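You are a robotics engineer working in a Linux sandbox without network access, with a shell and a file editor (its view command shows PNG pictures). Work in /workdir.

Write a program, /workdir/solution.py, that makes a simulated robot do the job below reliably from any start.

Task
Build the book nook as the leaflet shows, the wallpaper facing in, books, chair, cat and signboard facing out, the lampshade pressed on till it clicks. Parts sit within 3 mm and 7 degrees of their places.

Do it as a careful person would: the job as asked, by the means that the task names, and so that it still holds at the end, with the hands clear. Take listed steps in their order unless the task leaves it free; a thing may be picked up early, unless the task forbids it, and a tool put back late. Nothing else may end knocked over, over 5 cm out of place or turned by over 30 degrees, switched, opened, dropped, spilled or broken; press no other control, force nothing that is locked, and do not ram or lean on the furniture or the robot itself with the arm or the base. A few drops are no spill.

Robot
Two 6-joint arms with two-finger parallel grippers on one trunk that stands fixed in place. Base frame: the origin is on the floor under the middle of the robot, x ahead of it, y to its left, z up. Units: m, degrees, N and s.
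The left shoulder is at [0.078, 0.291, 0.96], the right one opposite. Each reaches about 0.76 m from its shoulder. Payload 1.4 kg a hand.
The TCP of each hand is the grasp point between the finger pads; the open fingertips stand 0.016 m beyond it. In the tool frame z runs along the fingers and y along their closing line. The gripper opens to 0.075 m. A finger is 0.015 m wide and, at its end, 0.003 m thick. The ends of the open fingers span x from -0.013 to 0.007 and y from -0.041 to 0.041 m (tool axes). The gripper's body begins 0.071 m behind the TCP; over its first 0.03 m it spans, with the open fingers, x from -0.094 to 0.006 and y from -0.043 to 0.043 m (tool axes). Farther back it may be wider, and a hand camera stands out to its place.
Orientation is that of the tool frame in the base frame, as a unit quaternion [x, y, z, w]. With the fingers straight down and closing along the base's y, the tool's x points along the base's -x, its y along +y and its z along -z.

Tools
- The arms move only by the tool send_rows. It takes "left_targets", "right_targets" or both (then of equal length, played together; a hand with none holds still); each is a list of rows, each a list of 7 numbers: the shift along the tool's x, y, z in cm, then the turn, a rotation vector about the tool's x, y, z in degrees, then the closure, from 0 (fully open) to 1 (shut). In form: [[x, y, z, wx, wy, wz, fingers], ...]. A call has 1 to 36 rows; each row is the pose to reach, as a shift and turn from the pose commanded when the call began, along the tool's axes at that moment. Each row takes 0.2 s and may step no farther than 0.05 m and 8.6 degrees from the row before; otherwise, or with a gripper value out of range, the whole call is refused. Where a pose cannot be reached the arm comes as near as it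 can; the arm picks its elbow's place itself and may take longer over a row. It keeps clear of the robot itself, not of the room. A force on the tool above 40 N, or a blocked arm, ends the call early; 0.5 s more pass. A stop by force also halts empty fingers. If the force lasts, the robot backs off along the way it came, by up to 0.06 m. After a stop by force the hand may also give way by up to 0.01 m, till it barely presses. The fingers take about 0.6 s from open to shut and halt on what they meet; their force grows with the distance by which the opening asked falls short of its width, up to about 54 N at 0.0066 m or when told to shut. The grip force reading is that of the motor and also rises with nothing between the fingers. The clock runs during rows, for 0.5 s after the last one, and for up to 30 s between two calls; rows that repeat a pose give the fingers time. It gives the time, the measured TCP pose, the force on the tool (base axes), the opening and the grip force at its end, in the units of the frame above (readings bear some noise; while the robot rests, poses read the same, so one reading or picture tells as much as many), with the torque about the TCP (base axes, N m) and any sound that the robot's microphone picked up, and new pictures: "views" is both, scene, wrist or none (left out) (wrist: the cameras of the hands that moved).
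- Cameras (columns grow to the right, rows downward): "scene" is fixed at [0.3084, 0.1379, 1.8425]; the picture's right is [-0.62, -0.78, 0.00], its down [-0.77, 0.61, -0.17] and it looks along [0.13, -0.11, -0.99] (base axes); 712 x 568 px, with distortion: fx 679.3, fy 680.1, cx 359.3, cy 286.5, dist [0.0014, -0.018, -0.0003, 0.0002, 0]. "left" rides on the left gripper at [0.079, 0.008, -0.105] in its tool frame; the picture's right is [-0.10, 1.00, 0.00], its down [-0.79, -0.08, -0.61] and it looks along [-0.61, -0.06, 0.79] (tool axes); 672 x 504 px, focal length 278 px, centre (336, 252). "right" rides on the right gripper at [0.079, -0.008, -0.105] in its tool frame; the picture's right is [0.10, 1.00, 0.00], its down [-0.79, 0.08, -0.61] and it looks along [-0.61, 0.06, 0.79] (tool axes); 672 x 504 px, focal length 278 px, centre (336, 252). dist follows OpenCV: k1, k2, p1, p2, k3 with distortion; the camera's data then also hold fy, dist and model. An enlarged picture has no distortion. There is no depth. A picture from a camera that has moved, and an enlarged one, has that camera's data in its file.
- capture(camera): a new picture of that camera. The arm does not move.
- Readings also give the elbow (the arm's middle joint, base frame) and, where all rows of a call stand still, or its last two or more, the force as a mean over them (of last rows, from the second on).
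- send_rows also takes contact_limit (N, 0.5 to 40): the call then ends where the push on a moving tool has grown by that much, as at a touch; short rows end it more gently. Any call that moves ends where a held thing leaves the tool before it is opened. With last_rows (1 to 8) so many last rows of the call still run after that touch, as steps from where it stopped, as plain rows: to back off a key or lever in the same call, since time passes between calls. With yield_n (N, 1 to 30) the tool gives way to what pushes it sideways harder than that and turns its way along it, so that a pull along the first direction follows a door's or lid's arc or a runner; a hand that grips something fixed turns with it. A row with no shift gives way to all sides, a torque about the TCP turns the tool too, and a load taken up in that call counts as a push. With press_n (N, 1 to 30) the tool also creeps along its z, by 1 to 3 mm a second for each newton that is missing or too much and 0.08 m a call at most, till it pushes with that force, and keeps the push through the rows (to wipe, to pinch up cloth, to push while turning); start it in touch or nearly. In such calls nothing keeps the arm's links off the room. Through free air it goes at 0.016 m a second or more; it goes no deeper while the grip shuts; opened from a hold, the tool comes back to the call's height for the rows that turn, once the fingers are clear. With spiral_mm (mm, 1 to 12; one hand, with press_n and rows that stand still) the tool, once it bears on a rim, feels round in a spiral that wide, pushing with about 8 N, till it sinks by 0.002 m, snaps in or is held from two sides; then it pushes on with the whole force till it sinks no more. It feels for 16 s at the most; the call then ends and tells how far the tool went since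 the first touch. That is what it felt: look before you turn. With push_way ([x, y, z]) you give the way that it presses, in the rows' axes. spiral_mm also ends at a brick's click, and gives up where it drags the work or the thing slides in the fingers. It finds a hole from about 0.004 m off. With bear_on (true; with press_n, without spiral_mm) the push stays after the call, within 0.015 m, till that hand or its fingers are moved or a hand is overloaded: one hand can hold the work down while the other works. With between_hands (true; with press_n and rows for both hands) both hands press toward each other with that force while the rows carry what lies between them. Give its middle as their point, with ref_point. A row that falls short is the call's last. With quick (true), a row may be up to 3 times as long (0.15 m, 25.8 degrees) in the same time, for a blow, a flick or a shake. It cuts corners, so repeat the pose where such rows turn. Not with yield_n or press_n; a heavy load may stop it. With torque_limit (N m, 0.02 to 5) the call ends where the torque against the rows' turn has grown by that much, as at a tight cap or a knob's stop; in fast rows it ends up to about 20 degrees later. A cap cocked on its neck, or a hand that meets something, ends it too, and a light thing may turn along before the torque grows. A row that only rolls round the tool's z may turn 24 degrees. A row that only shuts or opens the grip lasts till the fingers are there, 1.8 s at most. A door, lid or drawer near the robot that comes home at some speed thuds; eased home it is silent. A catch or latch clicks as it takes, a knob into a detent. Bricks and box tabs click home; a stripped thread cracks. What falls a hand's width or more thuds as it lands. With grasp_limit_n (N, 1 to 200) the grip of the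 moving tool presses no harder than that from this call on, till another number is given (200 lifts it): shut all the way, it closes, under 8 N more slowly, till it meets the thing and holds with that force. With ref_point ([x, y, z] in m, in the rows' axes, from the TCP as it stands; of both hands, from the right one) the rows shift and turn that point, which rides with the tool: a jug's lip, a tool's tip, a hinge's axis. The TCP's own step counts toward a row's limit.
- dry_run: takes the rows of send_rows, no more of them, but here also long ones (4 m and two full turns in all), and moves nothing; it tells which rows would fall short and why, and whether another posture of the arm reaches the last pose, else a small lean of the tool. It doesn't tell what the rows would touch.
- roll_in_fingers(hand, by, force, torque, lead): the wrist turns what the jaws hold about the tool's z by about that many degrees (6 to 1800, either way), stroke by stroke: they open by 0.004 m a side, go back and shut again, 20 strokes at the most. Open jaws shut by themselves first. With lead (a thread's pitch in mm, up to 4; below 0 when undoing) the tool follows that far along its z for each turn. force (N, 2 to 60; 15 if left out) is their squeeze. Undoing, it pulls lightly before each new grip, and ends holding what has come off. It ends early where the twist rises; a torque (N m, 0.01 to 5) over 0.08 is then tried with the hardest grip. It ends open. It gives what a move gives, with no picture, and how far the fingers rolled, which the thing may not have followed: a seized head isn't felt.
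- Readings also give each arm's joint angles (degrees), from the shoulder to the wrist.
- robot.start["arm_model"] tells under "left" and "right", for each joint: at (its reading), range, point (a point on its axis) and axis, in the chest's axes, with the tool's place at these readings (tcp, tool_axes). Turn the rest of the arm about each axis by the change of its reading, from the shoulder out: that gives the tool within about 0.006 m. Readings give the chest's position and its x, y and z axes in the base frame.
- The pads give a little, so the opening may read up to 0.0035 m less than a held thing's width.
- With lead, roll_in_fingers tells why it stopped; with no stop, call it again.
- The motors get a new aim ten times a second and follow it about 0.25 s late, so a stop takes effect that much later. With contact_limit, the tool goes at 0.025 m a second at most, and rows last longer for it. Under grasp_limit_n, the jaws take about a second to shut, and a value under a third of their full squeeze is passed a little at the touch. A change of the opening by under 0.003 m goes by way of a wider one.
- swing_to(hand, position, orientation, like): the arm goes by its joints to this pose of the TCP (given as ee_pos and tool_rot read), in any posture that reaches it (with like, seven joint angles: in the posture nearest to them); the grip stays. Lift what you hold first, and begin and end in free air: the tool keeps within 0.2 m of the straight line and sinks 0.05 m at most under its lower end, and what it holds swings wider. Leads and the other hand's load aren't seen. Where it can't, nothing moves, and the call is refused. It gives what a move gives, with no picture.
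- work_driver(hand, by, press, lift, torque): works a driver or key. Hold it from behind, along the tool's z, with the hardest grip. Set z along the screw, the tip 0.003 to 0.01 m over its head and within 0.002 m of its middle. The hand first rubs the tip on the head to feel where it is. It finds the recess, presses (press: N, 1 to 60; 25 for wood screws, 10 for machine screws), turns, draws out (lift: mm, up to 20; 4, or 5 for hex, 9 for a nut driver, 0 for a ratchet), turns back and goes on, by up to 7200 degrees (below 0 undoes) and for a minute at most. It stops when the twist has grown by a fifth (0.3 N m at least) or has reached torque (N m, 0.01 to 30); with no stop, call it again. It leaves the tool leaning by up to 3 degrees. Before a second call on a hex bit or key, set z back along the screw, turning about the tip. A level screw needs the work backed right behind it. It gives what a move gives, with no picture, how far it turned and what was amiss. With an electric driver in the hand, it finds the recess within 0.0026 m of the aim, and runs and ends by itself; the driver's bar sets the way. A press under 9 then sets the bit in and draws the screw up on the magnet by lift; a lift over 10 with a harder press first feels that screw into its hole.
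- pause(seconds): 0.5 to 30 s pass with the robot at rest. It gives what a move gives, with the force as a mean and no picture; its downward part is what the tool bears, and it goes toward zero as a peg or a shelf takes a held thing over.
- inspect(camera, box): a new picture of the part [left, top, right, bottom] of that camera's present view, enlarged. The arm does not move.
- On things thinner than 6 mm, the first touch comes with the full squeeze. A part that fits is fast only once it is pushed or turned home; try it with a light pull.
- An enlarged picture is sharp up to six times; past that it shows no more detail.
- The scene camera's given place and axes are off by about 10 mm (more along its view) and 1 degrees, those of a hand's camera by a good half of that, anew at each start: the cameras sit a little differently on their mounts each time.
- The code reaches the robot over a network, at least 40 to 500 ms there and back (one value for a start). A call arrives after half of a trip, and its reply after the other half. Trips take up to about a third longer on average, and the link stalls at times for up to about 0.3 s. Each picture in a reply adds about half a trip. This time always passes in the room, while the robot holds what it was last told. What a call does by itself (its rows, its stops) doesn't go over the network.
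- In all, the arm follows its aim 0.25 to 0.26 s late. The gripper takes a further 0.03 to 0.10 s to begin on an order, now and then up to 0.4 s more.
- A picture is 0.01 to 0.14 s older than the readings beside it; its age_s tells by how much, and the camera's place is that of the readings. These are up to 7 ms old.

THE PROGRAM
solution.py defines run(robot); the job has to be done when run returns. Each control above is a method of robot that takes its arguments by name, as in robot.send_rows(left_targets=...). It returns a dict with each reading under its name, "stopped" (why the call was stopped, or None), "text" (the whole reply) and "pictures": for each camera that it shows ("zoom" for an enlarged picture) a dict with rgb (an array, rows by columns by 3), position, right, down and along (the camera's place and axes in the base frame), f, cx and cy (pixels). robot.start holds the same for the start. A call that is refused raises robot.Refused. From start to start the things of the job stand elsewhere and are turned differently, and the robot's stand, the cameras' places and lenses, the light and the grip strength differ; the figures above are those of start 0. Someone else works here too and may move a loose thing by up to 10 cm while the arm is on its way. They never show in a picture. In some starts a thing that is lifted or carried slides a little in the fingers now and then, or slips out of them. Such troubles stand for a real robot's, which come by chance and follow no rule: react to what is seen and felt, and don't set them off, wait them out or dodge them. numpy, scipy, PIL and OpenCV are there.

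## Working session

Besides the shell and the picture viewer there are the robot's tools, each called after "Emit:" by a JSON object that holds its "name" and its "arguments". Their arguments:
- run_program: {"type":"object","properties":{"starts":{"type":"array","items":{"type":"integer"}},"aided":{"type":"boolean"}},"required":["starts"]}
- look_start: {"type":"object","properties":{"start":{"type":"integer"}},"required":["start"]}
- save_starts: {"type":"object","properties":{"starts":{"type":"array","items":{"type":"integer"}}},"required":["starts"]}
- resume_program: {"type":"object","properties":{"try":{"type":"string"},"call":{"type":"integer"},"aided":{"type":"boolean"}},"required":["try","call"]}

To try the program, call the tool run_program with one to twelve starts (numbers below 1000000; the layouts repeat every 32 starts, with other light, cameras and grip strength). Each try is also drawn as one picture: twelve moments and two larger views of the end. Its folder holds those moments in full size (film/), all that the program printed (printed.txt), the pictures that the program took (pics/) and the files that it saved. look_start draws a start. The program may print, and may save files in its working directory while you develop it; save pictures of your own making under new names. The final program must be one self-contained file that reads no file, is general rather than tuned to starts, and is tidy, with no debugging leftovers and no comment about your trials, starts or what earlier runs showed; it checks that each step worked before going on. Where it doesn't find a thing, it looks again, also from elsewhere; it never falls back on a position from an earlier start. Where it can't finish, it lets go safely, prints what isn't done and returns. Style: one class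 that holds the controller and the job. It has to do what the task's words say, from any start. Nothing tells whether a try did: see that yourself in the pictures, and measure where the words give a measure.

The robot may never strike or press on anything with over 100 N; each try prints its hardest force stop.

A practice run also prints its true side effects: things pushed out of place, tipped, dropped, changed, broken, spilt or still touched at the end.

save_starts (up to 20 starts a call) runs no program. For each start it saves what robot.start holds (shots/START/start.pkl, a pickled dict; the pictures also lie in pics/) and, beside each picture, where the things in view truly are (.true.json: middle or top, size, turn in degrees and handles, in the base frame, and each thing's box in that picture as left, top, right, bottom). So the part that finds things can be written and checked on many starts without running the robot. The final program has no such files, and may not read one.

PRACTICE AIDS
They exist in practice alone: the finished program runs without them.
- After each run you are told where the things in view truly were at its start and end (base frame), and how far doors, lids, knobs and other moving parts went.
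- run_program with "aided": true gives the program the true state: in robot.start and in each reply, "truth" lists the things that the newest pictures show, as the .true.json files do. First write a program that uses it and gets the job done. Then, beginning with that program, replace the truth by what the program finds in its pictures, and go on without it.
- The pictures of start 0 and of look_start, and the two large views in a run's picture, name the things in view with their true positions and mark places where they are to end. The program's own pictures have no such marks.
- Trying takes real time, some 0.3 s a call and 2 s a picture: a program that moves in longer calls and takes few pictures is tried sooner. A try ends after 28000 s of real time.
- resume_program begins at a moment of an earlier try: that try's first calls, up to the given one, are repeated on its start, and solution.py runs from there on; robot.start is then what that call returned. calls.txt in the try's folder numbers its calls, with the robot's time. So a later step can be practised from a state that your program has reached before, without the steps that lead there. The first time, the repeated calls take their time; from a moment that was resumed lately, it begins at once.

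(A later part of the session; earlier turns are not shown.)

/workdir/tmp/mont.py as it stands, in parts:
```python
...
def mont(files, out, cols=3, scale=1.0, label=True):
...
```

View /workdir/tmp/a.png

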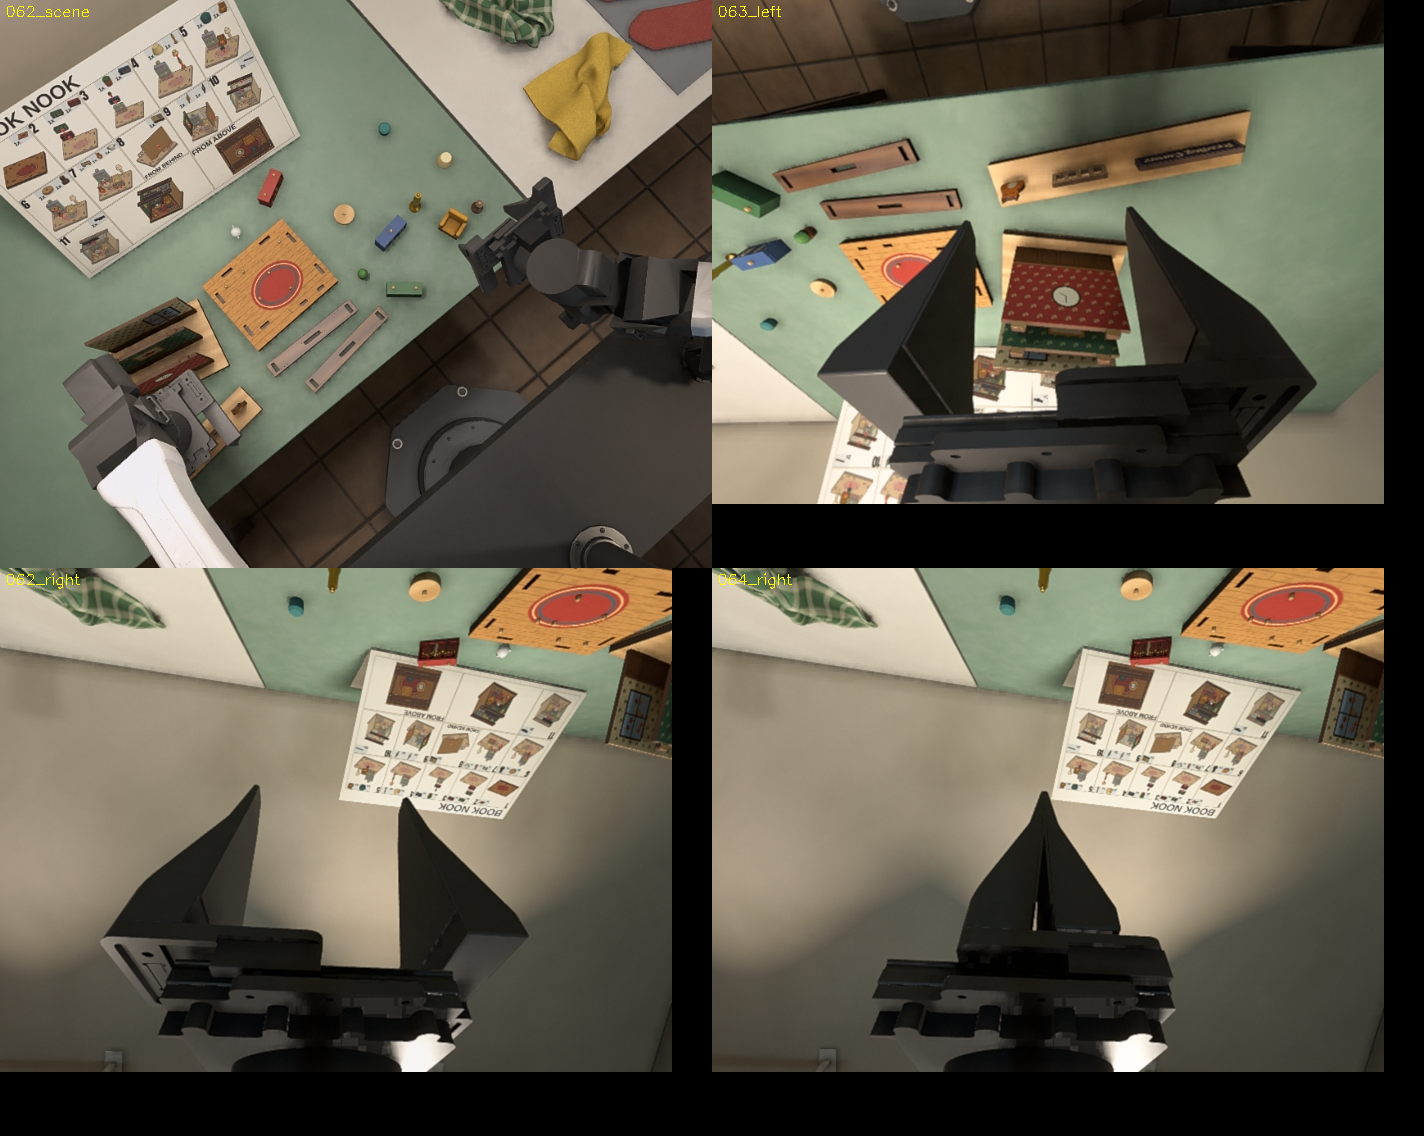

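```bash
cd /workdir; mkdir -p src exp; cat > src/geom.py <<'E'
import math

import cv2
import numpy as np
from scipy.spatial.transform import Rotation

RAD = math.pi / 180
MM = 0.001
UP = np.array([0.0, 0.0, 1.0])


def pose(rotation=None, position=(0, 0, 0)):
    T = np.eye(4)
    if rotation is not None:
        T[:3, :3] = rotation
    T[:3, 3] = position
    return T


def shift(x=0.0, y=0.0, z=0.0):
    return pose(None, (x, y, z))


def turn(axis, angle):
    c, s = math.cos(angle), math.sin(angle)
    i, j = (axis + 1) % 3, (axis + 2) % 3
    T = np.eye(4)
    T[i, i], T[i, j], T[j, i], T[j, j] = c, -s, s, c
    return T


def upright(x, y, z, yaw):
    return shift(x, y, z) @ turn(2, yaw)


def inv(T):
    return pose(T[:3, :3].T, -T[:3, :3].T @ T[:3, 3])


def apply(T, points):
    return np.asarray(points) @ T[:3, :3].T + T[:3, 3]


def from_vector(v):
    """Pose from a shift and a rotation vector."""
    return pose(cv2.Rodrigues(np.array(v[3:6], float))[0], v[:3])


def to_vector(T):
    return np.r_[T[:3, 3], Rotation.from_matrix(T[:3, :3]).as_rotvec()]


def blend(A, B, s):
    return A @ from_vector(s * to_vector(inv(A) @ B))


def yaw_of(T):
    return math.atan2(T[1, 0], T[0, 0])


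def tilt_of(T):
    return math.acos(min(1.0, T[2, 2]))


def wrap(angle):
    return (angle + math.pi) % (2 * math.pi) - math.pi


def unit(v):
    return v / np.maximum(np.linalg.norm(v, axis=-1, keepdims=True), 1e-12)


def tool_pose(position, heading, lean):
    """Fingers down and leaning toward the heading; the closing line stays level."""
    return shift(*position) @ turn(2, heading) @ turn(1, math.pi - lean)
E
cat > exp/kin.py <<'E'
class Kin:
    def __init__(s, start, side):
        m=start['arm_model'][side]; keep=[0,1,3,4,5,6]
        s.side=side
        s.sign=np.array([-1,1,1,1,-1,-1.]) if side=='left' else np.ones(6)
        s.base=np.array([0.06,0.3 if side=='left' else -0.3,0.96])
        s.range=np.array(m['range'])[keep]*RAD
    def fk(s,q):
        a=q*s.sign
        T=shift(*s.base)@turn(2,a[0])@shift(0.02)@turn(1,a[1])@shift(0,0,0.264)@turn(1,a[2])@shift(-0.06,0,0.245)@turn(1,a[3])@shift(0,0,0.0737)
        return T@turn(0,(q[4]-math.pi/2)*s.sign[4])@turn(2,a[5])@shift(0.044,0,0.1665)
E
cat > tmp/k.py <<'E'
exec(open('src/geom.py').read()); exec(open('exp/kin.py').read())
import pickle
for s in range(3):
    d=pickle.load(open(f'shots/{s}/start.pkl','rb'))
    for side in ['left','right']:
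        k=Kin(d,side); m=d['arm_model'][side]
        q=np.array(m['at'])[[0,1,3,4,5,6]]*RAD
        T=k.fk(q); Tm=pose(np.array(m['tool_axes']).T,np.array(m['tcp'])+[0,0,0.96])
        print(side,np.round(to_vector(inv(T)@Tm)*[1e3,1e3,1e3,57,57,57],2))
d=pickle.load(open(f'shots/0/start.pkl','rb'))
k=Kin(d,'right'); q=np.array([39.0, -13.9, 131.7, 8.8, 123.3, 21.8])*RAD
print(np.round(to_vector(inv(k.fk(q))@pose(Rotation.from_quat([0.0, 0.866, -0.004, 0.501]).as_matrix(),[0.3847, -0.1373, 0.99]))*[1e3,1e3,1e3,57,57,57],2))
E
python3 tmp/k.py
```

```text
left [ 0.02  0.01  0.15 -0.    0.    0.  ]
right [ 0.07  0.05  0.1   0.    0.   -0.01]
left [ 0.    0.05  0.13 -0.    0.   -0.  ]
right [ 0.01 -0.    0.13 -0.    0.01 -0.01]
left [ 0.05 -0.05  0.07  0.   -0.01  0.  ]
right [ 0.01  0.03  0.14 -0.   -0.01  0.01]
[ 0.08 -0.29 -0.11  0.14  0.01  0.01]
```

```bash
cd /workdir; cat > exp/kin.py <<'E'
import time, pickle
UPPER, FORE, FORE_RISE, WRIST, HAND = 0.264, 0.245, 0.06, 0.0737, (0.044, 0, 0.1666)
class Kin:
    def __init__(s, start, side):
        m=start['arm_model'][side]; keep=[0,1,3,4,5,6]
        s.side=side
        s.sign=np.array([-1,1,1,1,-1,-1.]) if side=='left' else np.ones(6)
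        s.base=np.array([0.06,0.3 if side=='left' else -0.3,0.96])
        r=np.array(m['range'])[keep]*RAD; r[4]-=math.pi/2
        s.range=np.sort(r*s.sign[:,None],axis=1)
    def angles(s,reading):
        q=np.array(reading)[[0,1,3,4,5,6]]*RAD; q[4]-=math.pi/2
        return q*s.sign
    def fk(s,a):
        T=shift(*s.base)@turn(2,a[0])@shift(0.02)@turn(1,a[1])@shift(0,0,0.264)@turn(1,a[2])@shift(-0.06,0,0.245)@turn(1,a[3])@shift(0,0,0.0737)
        return T@turn(0,a[4])@turn(2,a[5])@shift(*HAND)
    def ik(s,T):
        W=T[:3,3]-T[:3,:3]@HAND-s.base
        az=math.atan2(W[1],W[0]); R=turn(2,-az)[:3,:3]@T[:3,:3]
        b=-math.asin(np.clip(R[1,2],-1,1)); phi=math.atan2(R[0,2],R[2,2])%(2*math.pi); c=math.atan2(R[1,0],R[1,1])
        r=math.hypot(W[0],W[1])-0.02-WRIST*math.sin(phi); h=W[2]-WRIST*math.cos(phi)
        L2=math.hypot(FORE,FORE_RISE)
        ce=(r*r+h*h-UPPER**2-L2**2)/(2*UPPER*L2)
        if abs(ce)>1: return None
        e=math.acos(ce); q2=math.atan2(r,h)-math.atan2(L2*math.sin(e),UPPER+L2*ce); q3=e+math.atan2(FORE_RISE,FORE)
        q=np.array([az,q2,q3,phi-q2-q3,b,c])
        if (q<s.range[:,0]).any() or (q>s.range[:,1]).any(): return None
        return q
def rd(r,side): return pose(Rotation.from_quat(r[side+'_tool_rot']).as_matrix(),r[side+'_ee_pos'])
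SC=np.array([1e3,1e3,1e3,1/RAD,1/RAD,1/RAD])
class A(Kin):
    def __init__(s,robot,side):
        super().__init__(robot.start,side); s.robot=robot; s.r=robot.start; s.cmd=rd(s.r,side); s.cl=0.
    @property
    def T(s): return rd(s.r,s.side)
    @property
    def q(s): return s.angles(s.r[s.side+'_joint angles'])
    @property
    def F(s): return np.array(s.r[s.side+'_force'])
    def play(s,Ts,cl=None,**kw):
        if cl is not None: s.cl=cl
        for i in range(0,len(Ts),36):
            rows=[[*(to_vector(inv(s.cmd)@T)*[100,100,100,1/RAD,1/RAD,1/RAD]),s.cl] for T in Ts[i:i+36]]
            s.r=s.robot.send_rows(**{s.side+'_targets':[[float(v) for v in r] for r in rows]},**kw); s.cmd=Ts[i:i+36][-1]
            if s.r['stopped']: print('STOP',s.r['stopped'])
        return s.r
    def line(s,T,step=0.04,cl=None,hold=0,**kw):
        v=to_vector(inv(s.cmd)@T); n=max(1,math.ceil(max(np.linalg.norm(v[:3])/step,np.linalg.norm(v[3:])/(8*RAD))))
        return s.play([blend(s.cmd,T,(i+1)/n) for i in range(n)]+[T]*hold,cl,**kw)
    def joint(s,T,**kw):
        a,b=s.ik(s.cmd),s.ik(T); assert b is not None
        if a is None: a=s.q
        n=1
        while True:
            Ts=[s.fk(a+(b-a)*i/n) for i in range(n+1)]
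            v=np.array([to_vector(inv(x)@y) for x,y in zip(Ts,Ts[1:])])
            if np.linalg.norm(v[:,:3],axis=1).max()<0.04 and np.linalg.norm(v[:,3:],axis=1).max()<8*RAD: break
            n+=1
        return s.play(Ts[1:],**kw)
    def swing(s,T):
        s.r=s.robot.swing_to(hand=s.side,position=[float(v) for v in T[:3,3]],orientation=[float(v) for v in Rotation.from_matrix(T[:3,:3]).as_quat()]); s.cmd=T
        return s.r
def proj(p,X):
    d=np.asarray(X)-p['position']; z=d@p['along']
    return np.stack([p['f']*(d@p['right'])/z+p['cx'],p.get('fy',p['f'])*(d@p['down'])/z+p['cy']],-1)
def zoom(robot,cam,p,X,pad=0):
    u=proj(p,X); lo=u.min(0)-pad; hi=u.max(0)+pad; h,w=p['rgb'].shape[:2]
    box=[int(max(0,lo[0])),int(max(0,lo[1])),int(min(w,hi[0])),int(min(h,hi[1]))]
    return robot.inspect(camera=cam,box=box)['pictures']['zoom']
def cube(c,h): return np.array(c)+np.array([[i,j,k] for i in(-1,1) for j in(-1,1) for k in(-1,1)])*h
LOG=open('log.txt','w')
def log(*a):
    LOG.write(' '.join(np.array2string(x,precision=2,suppress_small=True,max_line_width=200) if isinstance(x,np.ndarray) else str(x) for x in a)+'\n'); LOG.flush()
E
cat > exp/e2.py <<'E'
def run(robot):
    t0=time.time()
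    L,R=A(robot,'left'),A(robot,'right'); D={}
    th={t['name']:t for t in robot.start['truth']}
    fl=th['model floor']; c=np.array(fl['centre'])
    r=L.swing(tool_pose((0.25,0.5,0.98),0.5,0.1)); log('swing',r['clock'],to_vector(inv(L.cmd)@L.T)*SC,time.time()-t0)
    r=L.swing(tool_pose((0.252,0.5,0.98),0.5,0.1)); log('swing',r['clock'],to_vector(inv(L.cmd)@L.T)*SC,time.time()-t0)
    sc=robot.capture(camera='scene')['pictures']['scene']; D['scene']=sc
    D['floor']=zoom(robot,'scene',sc,cube(c,[0.09,0.09,0.005])); log('pic',time.time()-t0)
    # gripper views
    D['grip']=[]
    for roll,cl in [(0,0),(90,0),(0,1),(-90,1)]:
        T=tool_pose((0.62,-0.1,1.05),0.35,80*RAD)@shift(-0.044)@turn(2,roll*RAD)@shift(0.044)
        R.cl=cl; R.joint(T); R.play([T]*4)
        D['grip'].append((R.T,cl,zoom(robot,'scene',sc,apply(R.T,cube([-0.0,0,-0.10],[0.11,0.09,0.13])))))
    log('grip',R.r['clock'],time.time()-t0)
    R.cl=0
    R.joint(tool_pose((0.25,-0.45,0.98),-0.5,0.1))
    D['views']=[]
    rng=np.random.default_rng(0)
    for arm in (L,R):
        n=0
        while n<12:
            p=c+[rng.uniform(-0.12,0.0),rng.uniform(-0.05,0.05),rng.uniform(0.09,0.2)]
            az=math.atan2(p[1]-arm.base[1],p[0]-0.06)
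            T=tool_pose(p,az+rng.uniform(-1.2,1.2),rng.uniform(0,0.7))
            if arm.ik(T) is None: continue
            cam=T@np.array([0.079,0,-0.105,1]); al=T[:3,:3]@[-0.61,0,0.79]; d=unit(c-cam[:3])
            dn=T[:3,:3]@[-0.79,0,-0.61]
            if d@al<0.8 or d@dn>0.0 or (arm is L and p[2]<0.9): continue
            if n==0: arm.joint(shift(0,0,0.05)@T)
            r=arm.joint(T,views='wrist'); n+=1
            p=r['pictures'][arm.side]
            z=zoom(robot,arm.side,p,cube(c,[0.09,0.09,0.005]))
            D['views'].append((arm.side,arm.T,arm.q,arm.cmd,p,z))
        arm.joint(shift(0,0,0.05)@arm.cmd)
        arm.joint(tool_pose((0.25,arm.base[1]*1.5,0.98),arm.base[1],0.1))
    log('views',arm.r['clock'],time.time()-t0)
    pickle.dump(D,open('D.pkl','wb'))
E
cat > mk.sh <<'E'
#!/bin/bash
cat src/geom.py exp/kin.py exp/$1.py > solution.py; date
E
chmod +x mk.sh; ./mk.sh e2
```

```text
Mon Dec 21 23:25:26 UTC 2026
```

Emit:
{"name": "run_program", "arguments": {"starts": [0,5,10], "aided": true}}

```text
start 0: the program ran to its end; ended at 96 s after 71 calls; force stops 0; side effects: none; picture: runs/005_start0/film.png
truly, at the start (base frame, m): model floor middle [0.563, 0.114, 0.75], turned -87.0 degrees; model bookshelf middle [0.689, 0.014, 0.757], turned -61.0 degrees; model bookshelf middle [0.419, -0.047, 0.757], turned 50.0 degrees; model bookshelf middle [0.504, -0.09, 0.757], turned -81.0 degrees; model armchair middle [0.451, -0.179, 0.761], turned -162.0 degrees; model pot plant middle [0.481, -0.012, 0.752], turned -46.0 degrees; model lamp stand middle [0.516, -0.154, 0.773], turned 97.0 degrees; model footstool middle [0.652, -0.2, 0.747], turned 1.0 degrees; model table leg middle [0.45, -0.233, 0.754], turned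 36.0 degrees; model table disc middle [0.579, -0.053, 0.747], turned -41.0 degrees; model teapot middle [0.668, 0.104, 0.748], turned 168.0 degrees; model window wall middle [0.616, 0.302, 0.809], turned -102.0 degrees; model picture wall middle [0.575, 0.311, 0.813], turned -102.0 degrees; model clock wall middle [0.534, 0.319, 0.813], turned -102.0 degrees; model signboard middle [0.417, 0.447, 0.762], turned -84.0 degrees; model railing middle [0.428, 0.342, 0.762], turned -84.0 degrees
truly, at the end (base frame, m): model floor middle [0.563, 0.114, 0.75], turned -87.0 degrees; model bookshelf middle [0.689, 0.014, 0.757], turned -61.0 degrees; model bookshelf middle [0.419, -0.047, 0.757], turned 50.0 degrees; model bookshelf middle [0.504, -0.09, 0.757], turned -81.0 degrees; model armchair middle [0.451, -0.179, 0.761], turned -162.0 degrees; model pot plant middle [0.481, -0.012, 0.752], turned -46.0 degrees; model lamp stand middle [0.516, -0.154, 0.773], turned 97.0 degrees; model footstool middle [0.652, -0.2, 0.747], turned 1.0 degrees; model table leg middle [0.45, -0.233, 0.754], turned 36.0 degrees; model table disc middle [0.579, -0.053, 0.747], turned -41.0 degrees; model teapot middle [0.668, 0.104, 0.748], turned 168.0 degrees; model window wall middle [0.616, 0.302, 0.809], turned -102.0 degrees; model picture wall middle [0.575, 0.311, 0.813], turned -102.0 degrees; model clock wall middle [0.534, 0.319, 0.813], turned -102.0 degrees; model signboard middle [0.417, 0.447, 0.762], turned -84.0 degrees; model railing middle [0.428, 0.342, 0.762], turned -84.0 degrees

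start 5: the program ran to its end; ended at 119 s after 71 calls; force stops 0; side effects: none; picture: runs/005_start5/film.png
truly, at the start (base frame, m): model floor middle [0.51, 0.029, 0.75], turned -89.0 degrees; model bookshelf middle [0.355, -0.194, 0.757], turned 151.0 degrees; model bookshelf middle [0.534, -0.112, 0.757], turned -142.0 degrees; model bookshelf middle [0.58, -0.225, 0.757], turned -11.0 degrees; model armchair middle [0.553, -0.338, 0.761], turned 113.0 degrees; model pot plant middle [0.691, -0.386, 0.752], turned -141.0 degrees; model lamp stand middle [0.654, -0.274, 0.773], turned -98.0 degrees; model footstool middle [0.387, -0.329, 0.747], turned -47.0 degrees; model table leg middle [0.441, -0.179, 0.754], turned -138.0 degrees; model table disc middle [0.438, -0.25, 0.747], turned -177.0 degrees; model teapot middle [0.578, -0.271, 0.748], turned -162.0 degrees; model window wall middle [0.561, 0.259, 0.809], turned -73.0 degrees; model picture wall middle [0.521, 0.247, 0.813], turned -73.0 degrees; model clock wall middle [0.48, 0.235, 0.813], turned -73.0 degrees; model signboard middle [0.393, 0.363, 0.762], turned -97.0 degrees; model railing middle [0.38, 0.258, 0.762], turned -97.0 degrees
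truly, at the end (base frame, m): model floor middle [0.51, 0.029, 0.75], turned -89.0 degrees; model bookshelf middle [0.355, -0.194, 0.757], turned 151.0 degrees; model bookshelf middle [0.534, -0.112, 0.757], turned -142.0 degrees; model bookshelf middle [0.58, -0.225, 0.757], turned -11.0 degrees; model armchair middle [0.553, -0.338, 0.761], turned 113.0 degrees; model pot plant middle [0.691, -0.386, 0.752], turned -141.0 degrees; model lamp stand middle [0.654, -0.274, 0.773], turned -98.0 degrees; model footstool middle [0.387, -0.329, 0.747], turned -47.0 degrees; model table leg middle [0.441, -0.179, 0.754], turned -138.0 degrees; model table disc middle [0.438, -0.25, 0.747], turned -177.0 degrees; model teapot middle [0.578, -0.271, 0.748], turned -162.0 degrees; model window wall middle [0.561, 0.259, 0.809], turned -73.0 degrees; model picture wall middle [0.521, 0.247, 0.813], turned -73.0 degrees; model clock wall middle [0.48, 0.235, 0.813], turned -73.0 degrees; model signboard middle [0.393, 0.363, 0.762], turned -97.0 degrees; model railing middle [0.38, 0.258, 0.762], turned -97.0 degrees

start 10: the program ran to its end; ended at 107 s after 71 calls; force stops 0; side effects: none; picture: runs/005_start10/film.png
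truly, at the start (base frame, m): model floor middle [0.51, 0.015, 0.75], turned -90.0 degrees; model bookshelf middle [0.549, -0.331, 0.757], turned 90.0 degrees; model bookshelf middle [0.493, -0.169, 0.757], turned 78.0 degrees; model bookshelf middle [0.381, -0.227, 0.757], turned -120.0 degrees; model armchair middle [0.555, -0.194, 0.761], turned 67.0 degrees; model pot plant middle [0.631, 0.076, 0.752], turned 73.0 degrees; model lamp stand middle [0.485, -0.238, 0.773], turned -55.0 degrees; model footstool middle [0.356, -0.338, 0.747], turned 73.0 degrees; model table leg middle [0.349, -0.143, 0.754], turned -92.0 degrees; model table disc middle [0.493, -0.326, 0.747], turned -77.0 degrees; model teapot middle [0.44, -0.186, 0.748], turned -178.0 degrees; model window wall middle [0.605, 0.235, 0.809], turned -94.0 degrees; model picture wall middle [0.563, 0.238, 0.813], turned -94.0 degrees; model clock wall middle [0.521, 0.241, 0.813], turned -94.0 degrees; model signboard middle [0.418, 0.32, 0.762], turned -80.0 degrees; model railing middle [0.437, 0.216, 0.762], turned -80.0 degrees
truly, at the end (base frame, m): model floor middle [0.51, 0.015, 0.75], turned -90.0 degrees; model bookshelf middle [0.549, -0.331, 0.757], turned 90.0 degrees; model bookshelf middle [0.493, -0.169, 0.757], turned 78.0 degrees; model bookshelf middle [0.381, -0.227, 0.757], turned -120.0 degrees; model armchair middle [0.555, -0.194, 0.761], turned 67.0 degrees; model pot plant middle [0.631, 0.076, 0.752], turned 73.0 degrees; model lamp stand middle [0.485, -0.238, 0.773], turned -55.0 degrees; model footstool middle [0.356, -0.338, 0.747], turned 73.0 degrees; model table leg middle [0.349, -0.143, 0.754], turned -92.0 degrees; model table disc middle [0.493, -0.326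, 0.747], turned -77.0 degrees; model teapot middle [0.44, -0.186, 0.748], turned -178.0 degrees; model window wall middle [0.605, 0.235, 0.809], turned -94.0 degrees; model picture wall middle [0.563, 0.238, 0.813], turned -94.0 degrees; model clock wall middle [0.521, 0.241, 0.813], turned -94.0 degrees; model signboard middle [0.418, 0.32, 0.762], turned -80.0 degrees; model railing middle [0.437, 0.216, 0.762], turned -80.0 degrees
```

```bash
cd /workdir; for d in $(ls -d runs/* | tail -3); do echo $d; cat $d/log.txt; done
```

```text
runs/005_start0
swing 1.6 [-1.14 -0.09  0.72 -0.25  0.23 -0.08] 1.8952369689941406
swing 2.5 [ 0.48  0.91  0.66 -0.25  0.23 -0.08] 2.756039619445801
pic 7.262369871139526
grip 22.2 36.735004901885986
views 96.4 168.9439742565155
runs/005_start10
swing 1.6 [-4.19  0.6   1.53 -0.74 -0.14  0.28] 1.9886133670806885
swing 2.5 [-1.38  1.11  1.44 -0.36 -0.28  0.04] 2.936767816543579
pic 7.123055458068848
grip 22.1 35.95134258270264
views 106.5 175.2323455810547
runs/005_start5
swing 1.8 [-4.    1.15  1.81 -0.28 -0.14 -0.11] 2.042353630065918
swing 2.7 [-2.29  1.97  1.64 -0.28 -0.14 -0.11] 3.045966625213623
pic 7.146495819091797
grip 24.5 37.202934980392456
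views 119.4 189.8426787853241
```

```bash
cd /workdir; cat > tmp/g.py <<'E'
exec(open('src/geom.py').read()); exec(open('exp/kin.py').read().split('LOG=')[0])
import sys; sys.path.insert(0,'tmp'); from mont import mont
D=pickle.load(open('runs/005_start10/D.pkl','rb'))
ims=[]
for k,(T,cl,p) in enumerate(D['grip']):
    # rectify on tool plane: horizontal axis = z, vertical = y (roll 0) or x
    S=3.0
    zs=np.arange(-260,30,1/S); ys=np.arange(-120,120,1/S)
    Z,Y=np.meshgrid(zs,ys)
    P=np.stack([np.full_like(Z,-20),Y,Z],-1) if k%2==0 else np.stack([Y,0*Y,Z],-1)
    u=proj(p,apply(T,P.reshape(-1,3)*MM)).reshape(*Z.shape,2).astype(np.float32)
    im=cv2.remap(p['rgb'][:,:,::-1],u[...,0],u[...,1],cv2.INTER_LINEAR)
    im=(255*(im/255)**0.6).astype(np.uint8)
    for z in range(-260,30,20):
        cv2.line(im,(int((z+260)*S),0),(int((z+260)*S),720),(0,255,255) if z==0 else (200,120,0),1); cv2.putText(im,str(z),(int((z+260)*S),12),0,0.4,(0,0,255))
    for y in range(-120,120,20):
        cv2.line(im,(0,int((y+120)*S)),(900,int((y+120)*S)),(0,255,255) if y==0 else (200,120,0),1); cv2.putText(im,str(y),(0,int((y+120)*S)),0,0.4,(0,0,255))
    ims.append(im)
    print(apply(inv(T),p['position']))
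mont(ims,'tmp/a.png',2)
mont([v[4]['rgb'][:,:,::-1] for v in D['views'][10:13]]+[v[5]['rgb'][:,:,::-1] for v in D['views'][10:13]],'tmp/b.png',3,0.8)
print([ (v[5]['f'],v[5]['rgb'].shape) for v in D['views'][10:13]])
E
python3 tmp/g.py
```

```text
[-0.6556382   0.29134121 -0.42105461]
[ 0.24849623  0.61330154 -0.41802342]
[-0.65331017  0.30261074 -0.41587887]
[-0.34362037 -0.60973412 -0.41716136]
[(804.5, (504, 672, 3)), (669.8, (504, 672, 3)), (648.0, (504, 672, 3))]
```

View /workdir/tmp/a.png

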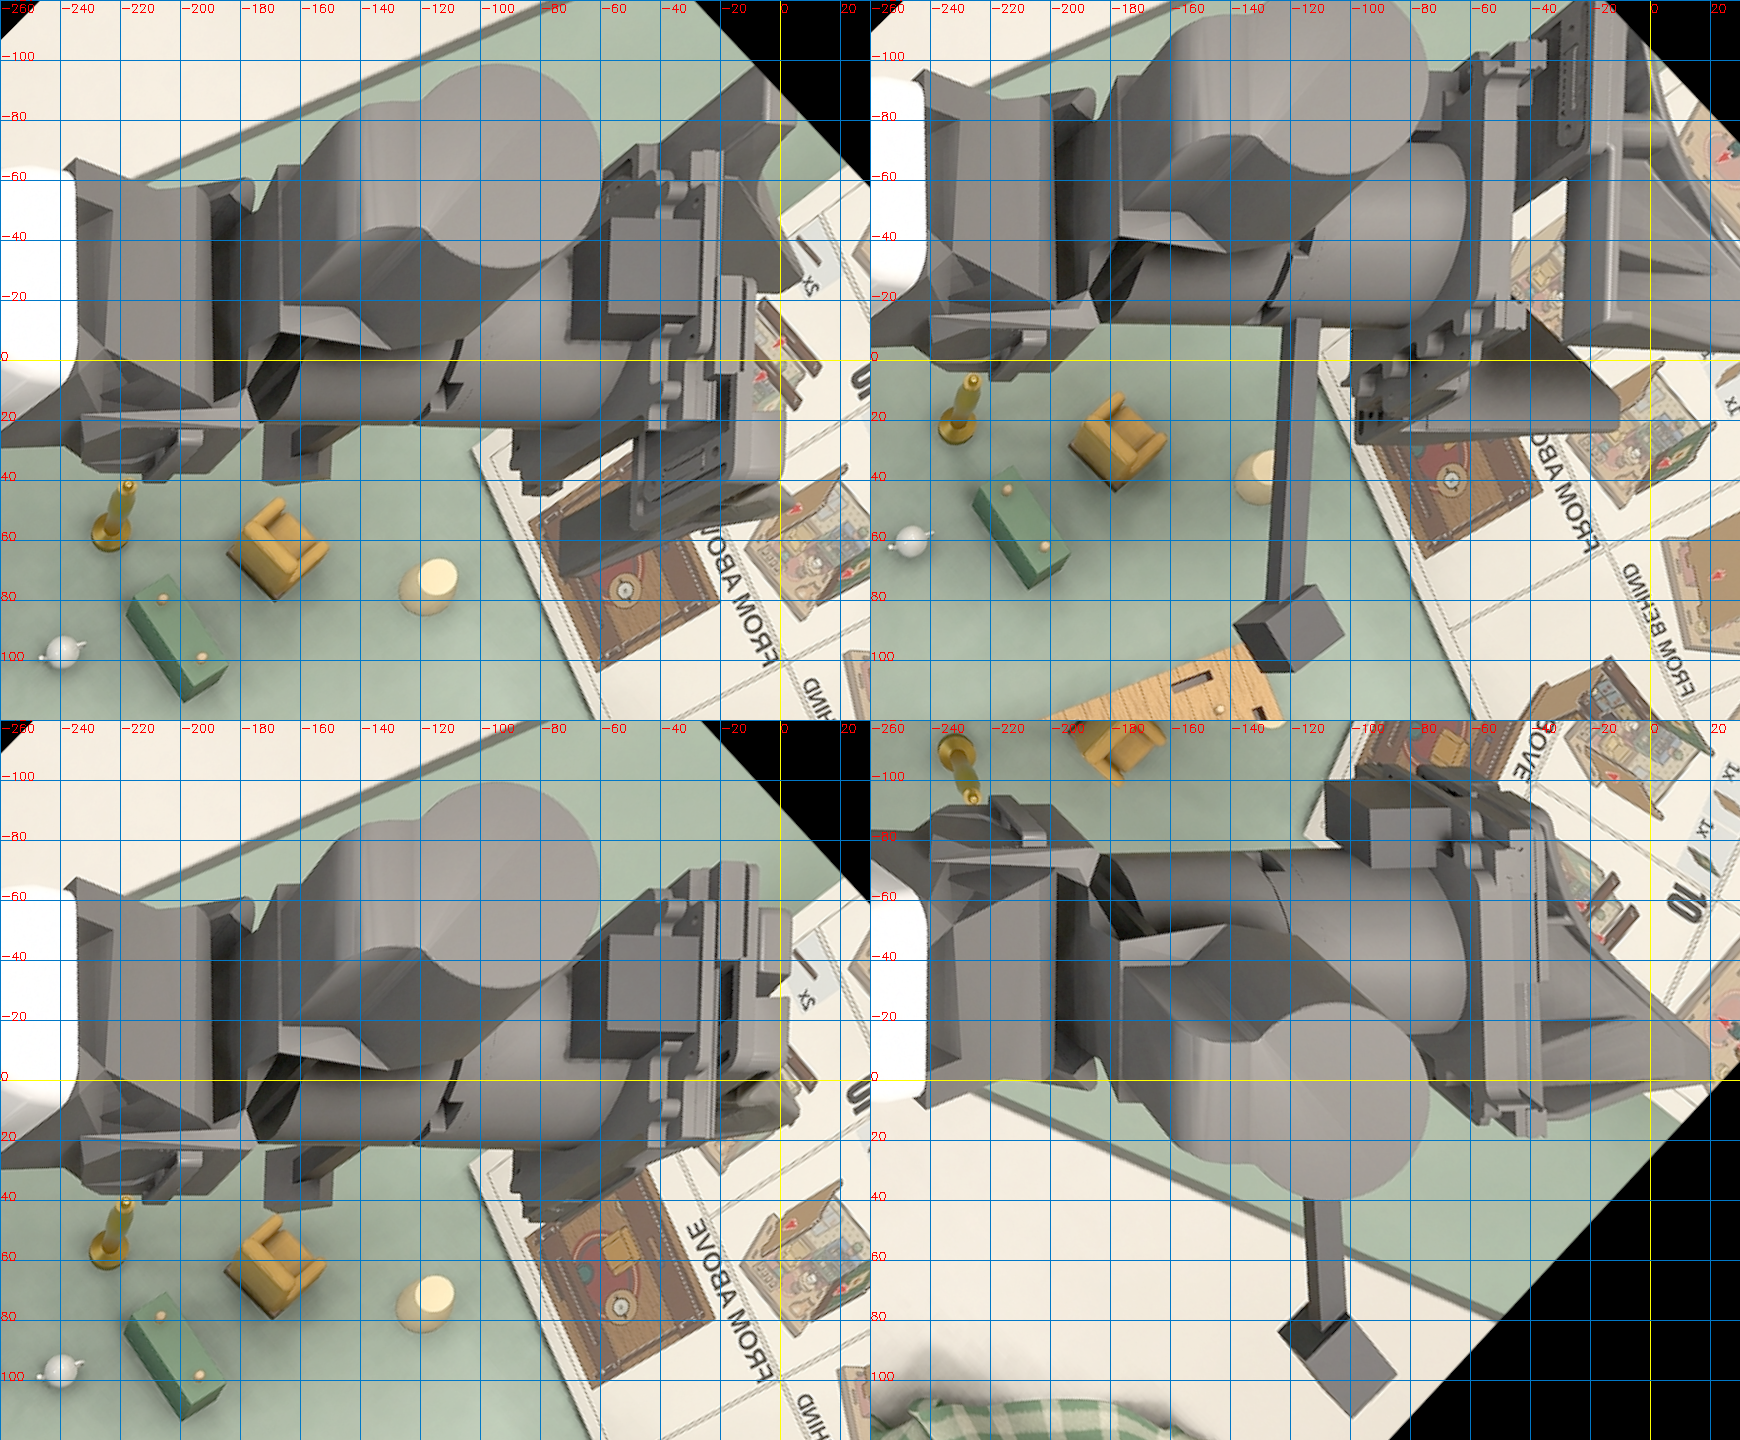

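View /workdir/tmp/b.png

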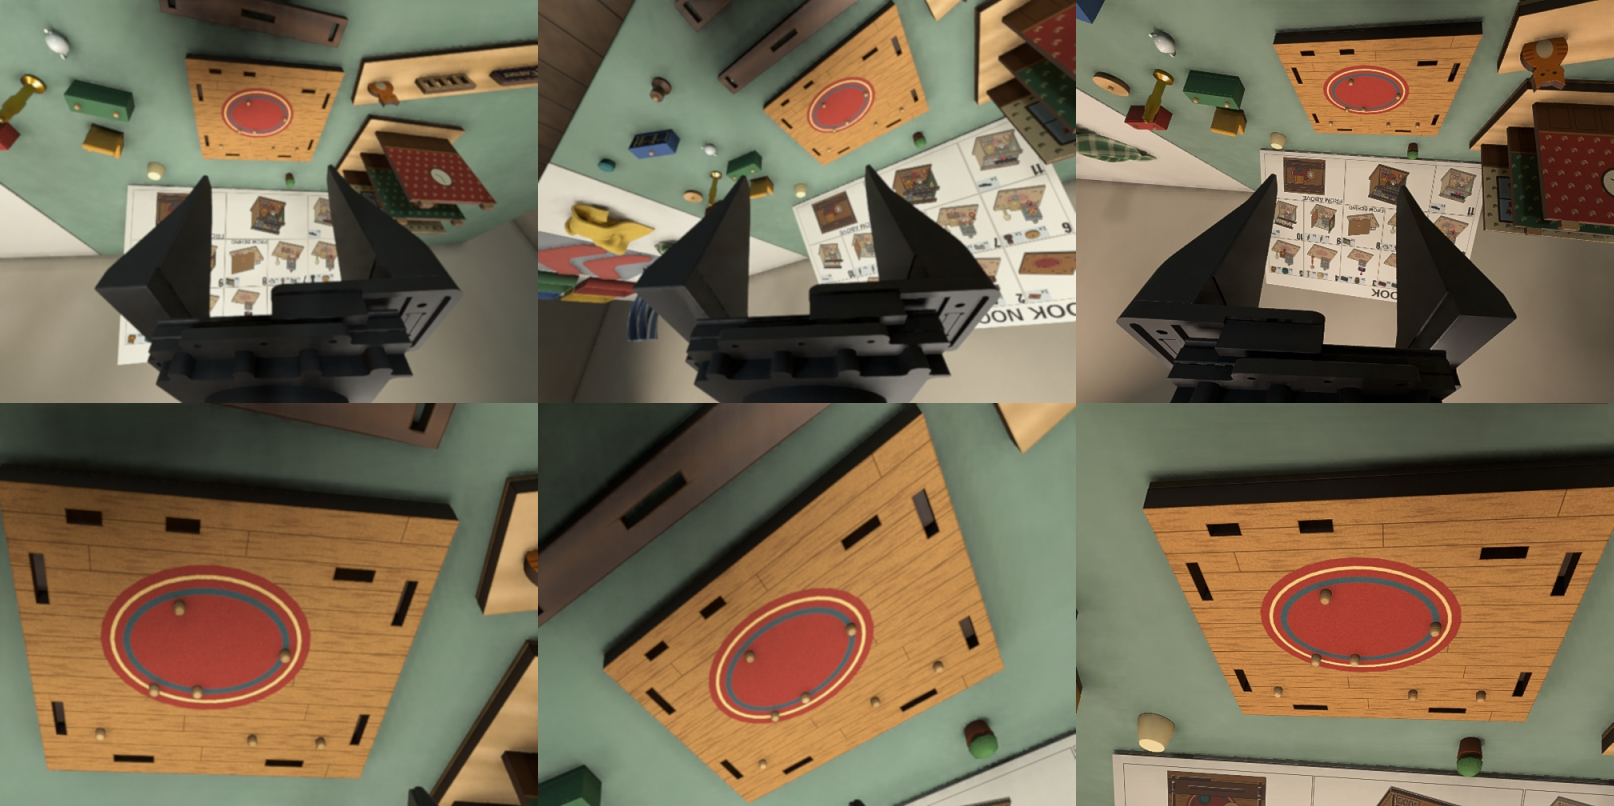

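```bash
cd /workdir; cat > tmp/f.py <<'E'
exec(open('src/geom.py').read()); exec(open('exp/kin.py').read().split('LOG=')[0])
D=pickle.load(open('runs/005_start10/D.pkl','rb'))
p=D['floor']; im=p['rgb'].astype(float)
m=((im[...,0]-im[...,1]>15)&(im[...,0]>110)).astype(np.uint8)
m=cv2.morphologyEx(m,cv2.MORPH_CLOSE,np.ones((3,3),np.uint8))
cs,_=cv2.findContours(m,cv2.RETR_EXTERNAL,cv2.CHAIN_APPROX_NONE); c=max(cs,key=cv2.contourArea)
q=cv2.approxPolyDP(cv2.convexHull(c),10,True)[:,0].astype(np.float32); c=c[:,0].astype(np.float32)
Ls=[]
for i in range(4):
    a,b=q[i],q[(i+1)%4]; t=unit(b-a); n=np.array([-t[1],t[0]]); s=(c-a)@t
    k=(abs((c-a)@n)<4)&(s>10)&(s<np.linalg.norm(b-a)-10)
    vx,vy,x,y=cv2.fitLine(c[k],cv2.DIST_HUBER,0,.01,.01).ravel(); x+=0.5*vy; y-=0.5*vx; Ls.append(np.cross([x,y,1],[x+vx,y+vy,1]))
q=np.array([np.cross(Ls[i-1],Ls[i]) for i in range(4)]); q=(q[:,:2]/q[:,2:]).astype(np.float32)
X=np.array([[-85,70],[85,70],[85,-70],[-85,-70]])
u=proj(p,apply(upright(.51,.015,.752,-math.pi/2),np.c_[X*MM,np.zeros(4)]))
q=q[[np.linalg.norm(q-a,axis=1).argmin() for a in u]]; print(q,u)
S=7
H=cv2.getPerspectiveTransform(q,np.float32((X*[1,-1]+[90,75])*S))
o=cv2.warpPerspective(p['rgb'][:,:,::-1],H,(180*S,150*S),flags=cv2.INTER_CUBIC)
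f=o.astype(float)
dark=((f[...,2]-f[...,0]<55)&(f[...,2]<160)).astype(np.uint8); dark=cv2.morphologyEx(dark,cv2.MORPH_OPEN,np.ones((9,9),np.uint8))
n,l,st,ce=cv2.connectedComponentsWithStats(dark)
for s in st[1:]: print('x',round((s[0]+s[2]/2-.5)/S-90,1),'y',round(75-(s[1]+s[3]/2-.5)/S,1),'size',np.round(s[2:4]/S,1))
for x in range(-80,90,10): cv2.line(o,((x+90)*S,0),((x+90)*S,2000),(255,0,0),1); cv2.putText(o,str(x),((x+90)*S,12),0,.45,(0,0,0))
for y in range(-70,80,10): cv2.line(o,(0,(75-y)*S),(2000,(75-y)*S),(255,0,0),1); cv2.putText(o,str(y),(0,(75-y)*S),0,.45,(0,0,0))
cv2.imwrite('tmp/a.png',o); print(apply(inv(upright(.51,.015,.752,-math.pi/2)),p['position']))
E
python3 tmp/f.py
```

```text
[[ 85.38695 178.1731 ]
 [496.9436   50.1141 ]
 [612.23413 376.02502]
 [190.4571  511.47116]] [[ 92.69677974 182.77167254]
 [504.84055999  54.4257513 ]
 [620.33334744 381.92643898]
 [198.04546505 517.43924084]]
x -0.1 y 0.1 size [180. 150.]
x -40.2 y 59.9 size [20.6  5.1]
x 39.9 y 59.9 size [20.7  5.1]
x -75.2 y 34.9 size [ 5.1 20.7]
x 74.9 y 34.9 size [ 5.1 20.6]
x -10.4 y 5.5 size [36.1 21.4]
x 6.9 y -10.4 size [73.  52.4]
x -75.3 y -35.3 size [ 5.3 20.7]
x 74.9 y -35.3 size [ 5.3 20.7]
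x -50.2 y -46.2 size [16.9  5.1]
x 19.8 y -60.4 size [12.9  5.1]
x 55.9 y -60.4 size [12.7  5.1]
[-0.0601 -0.2755  1.018 ]
```

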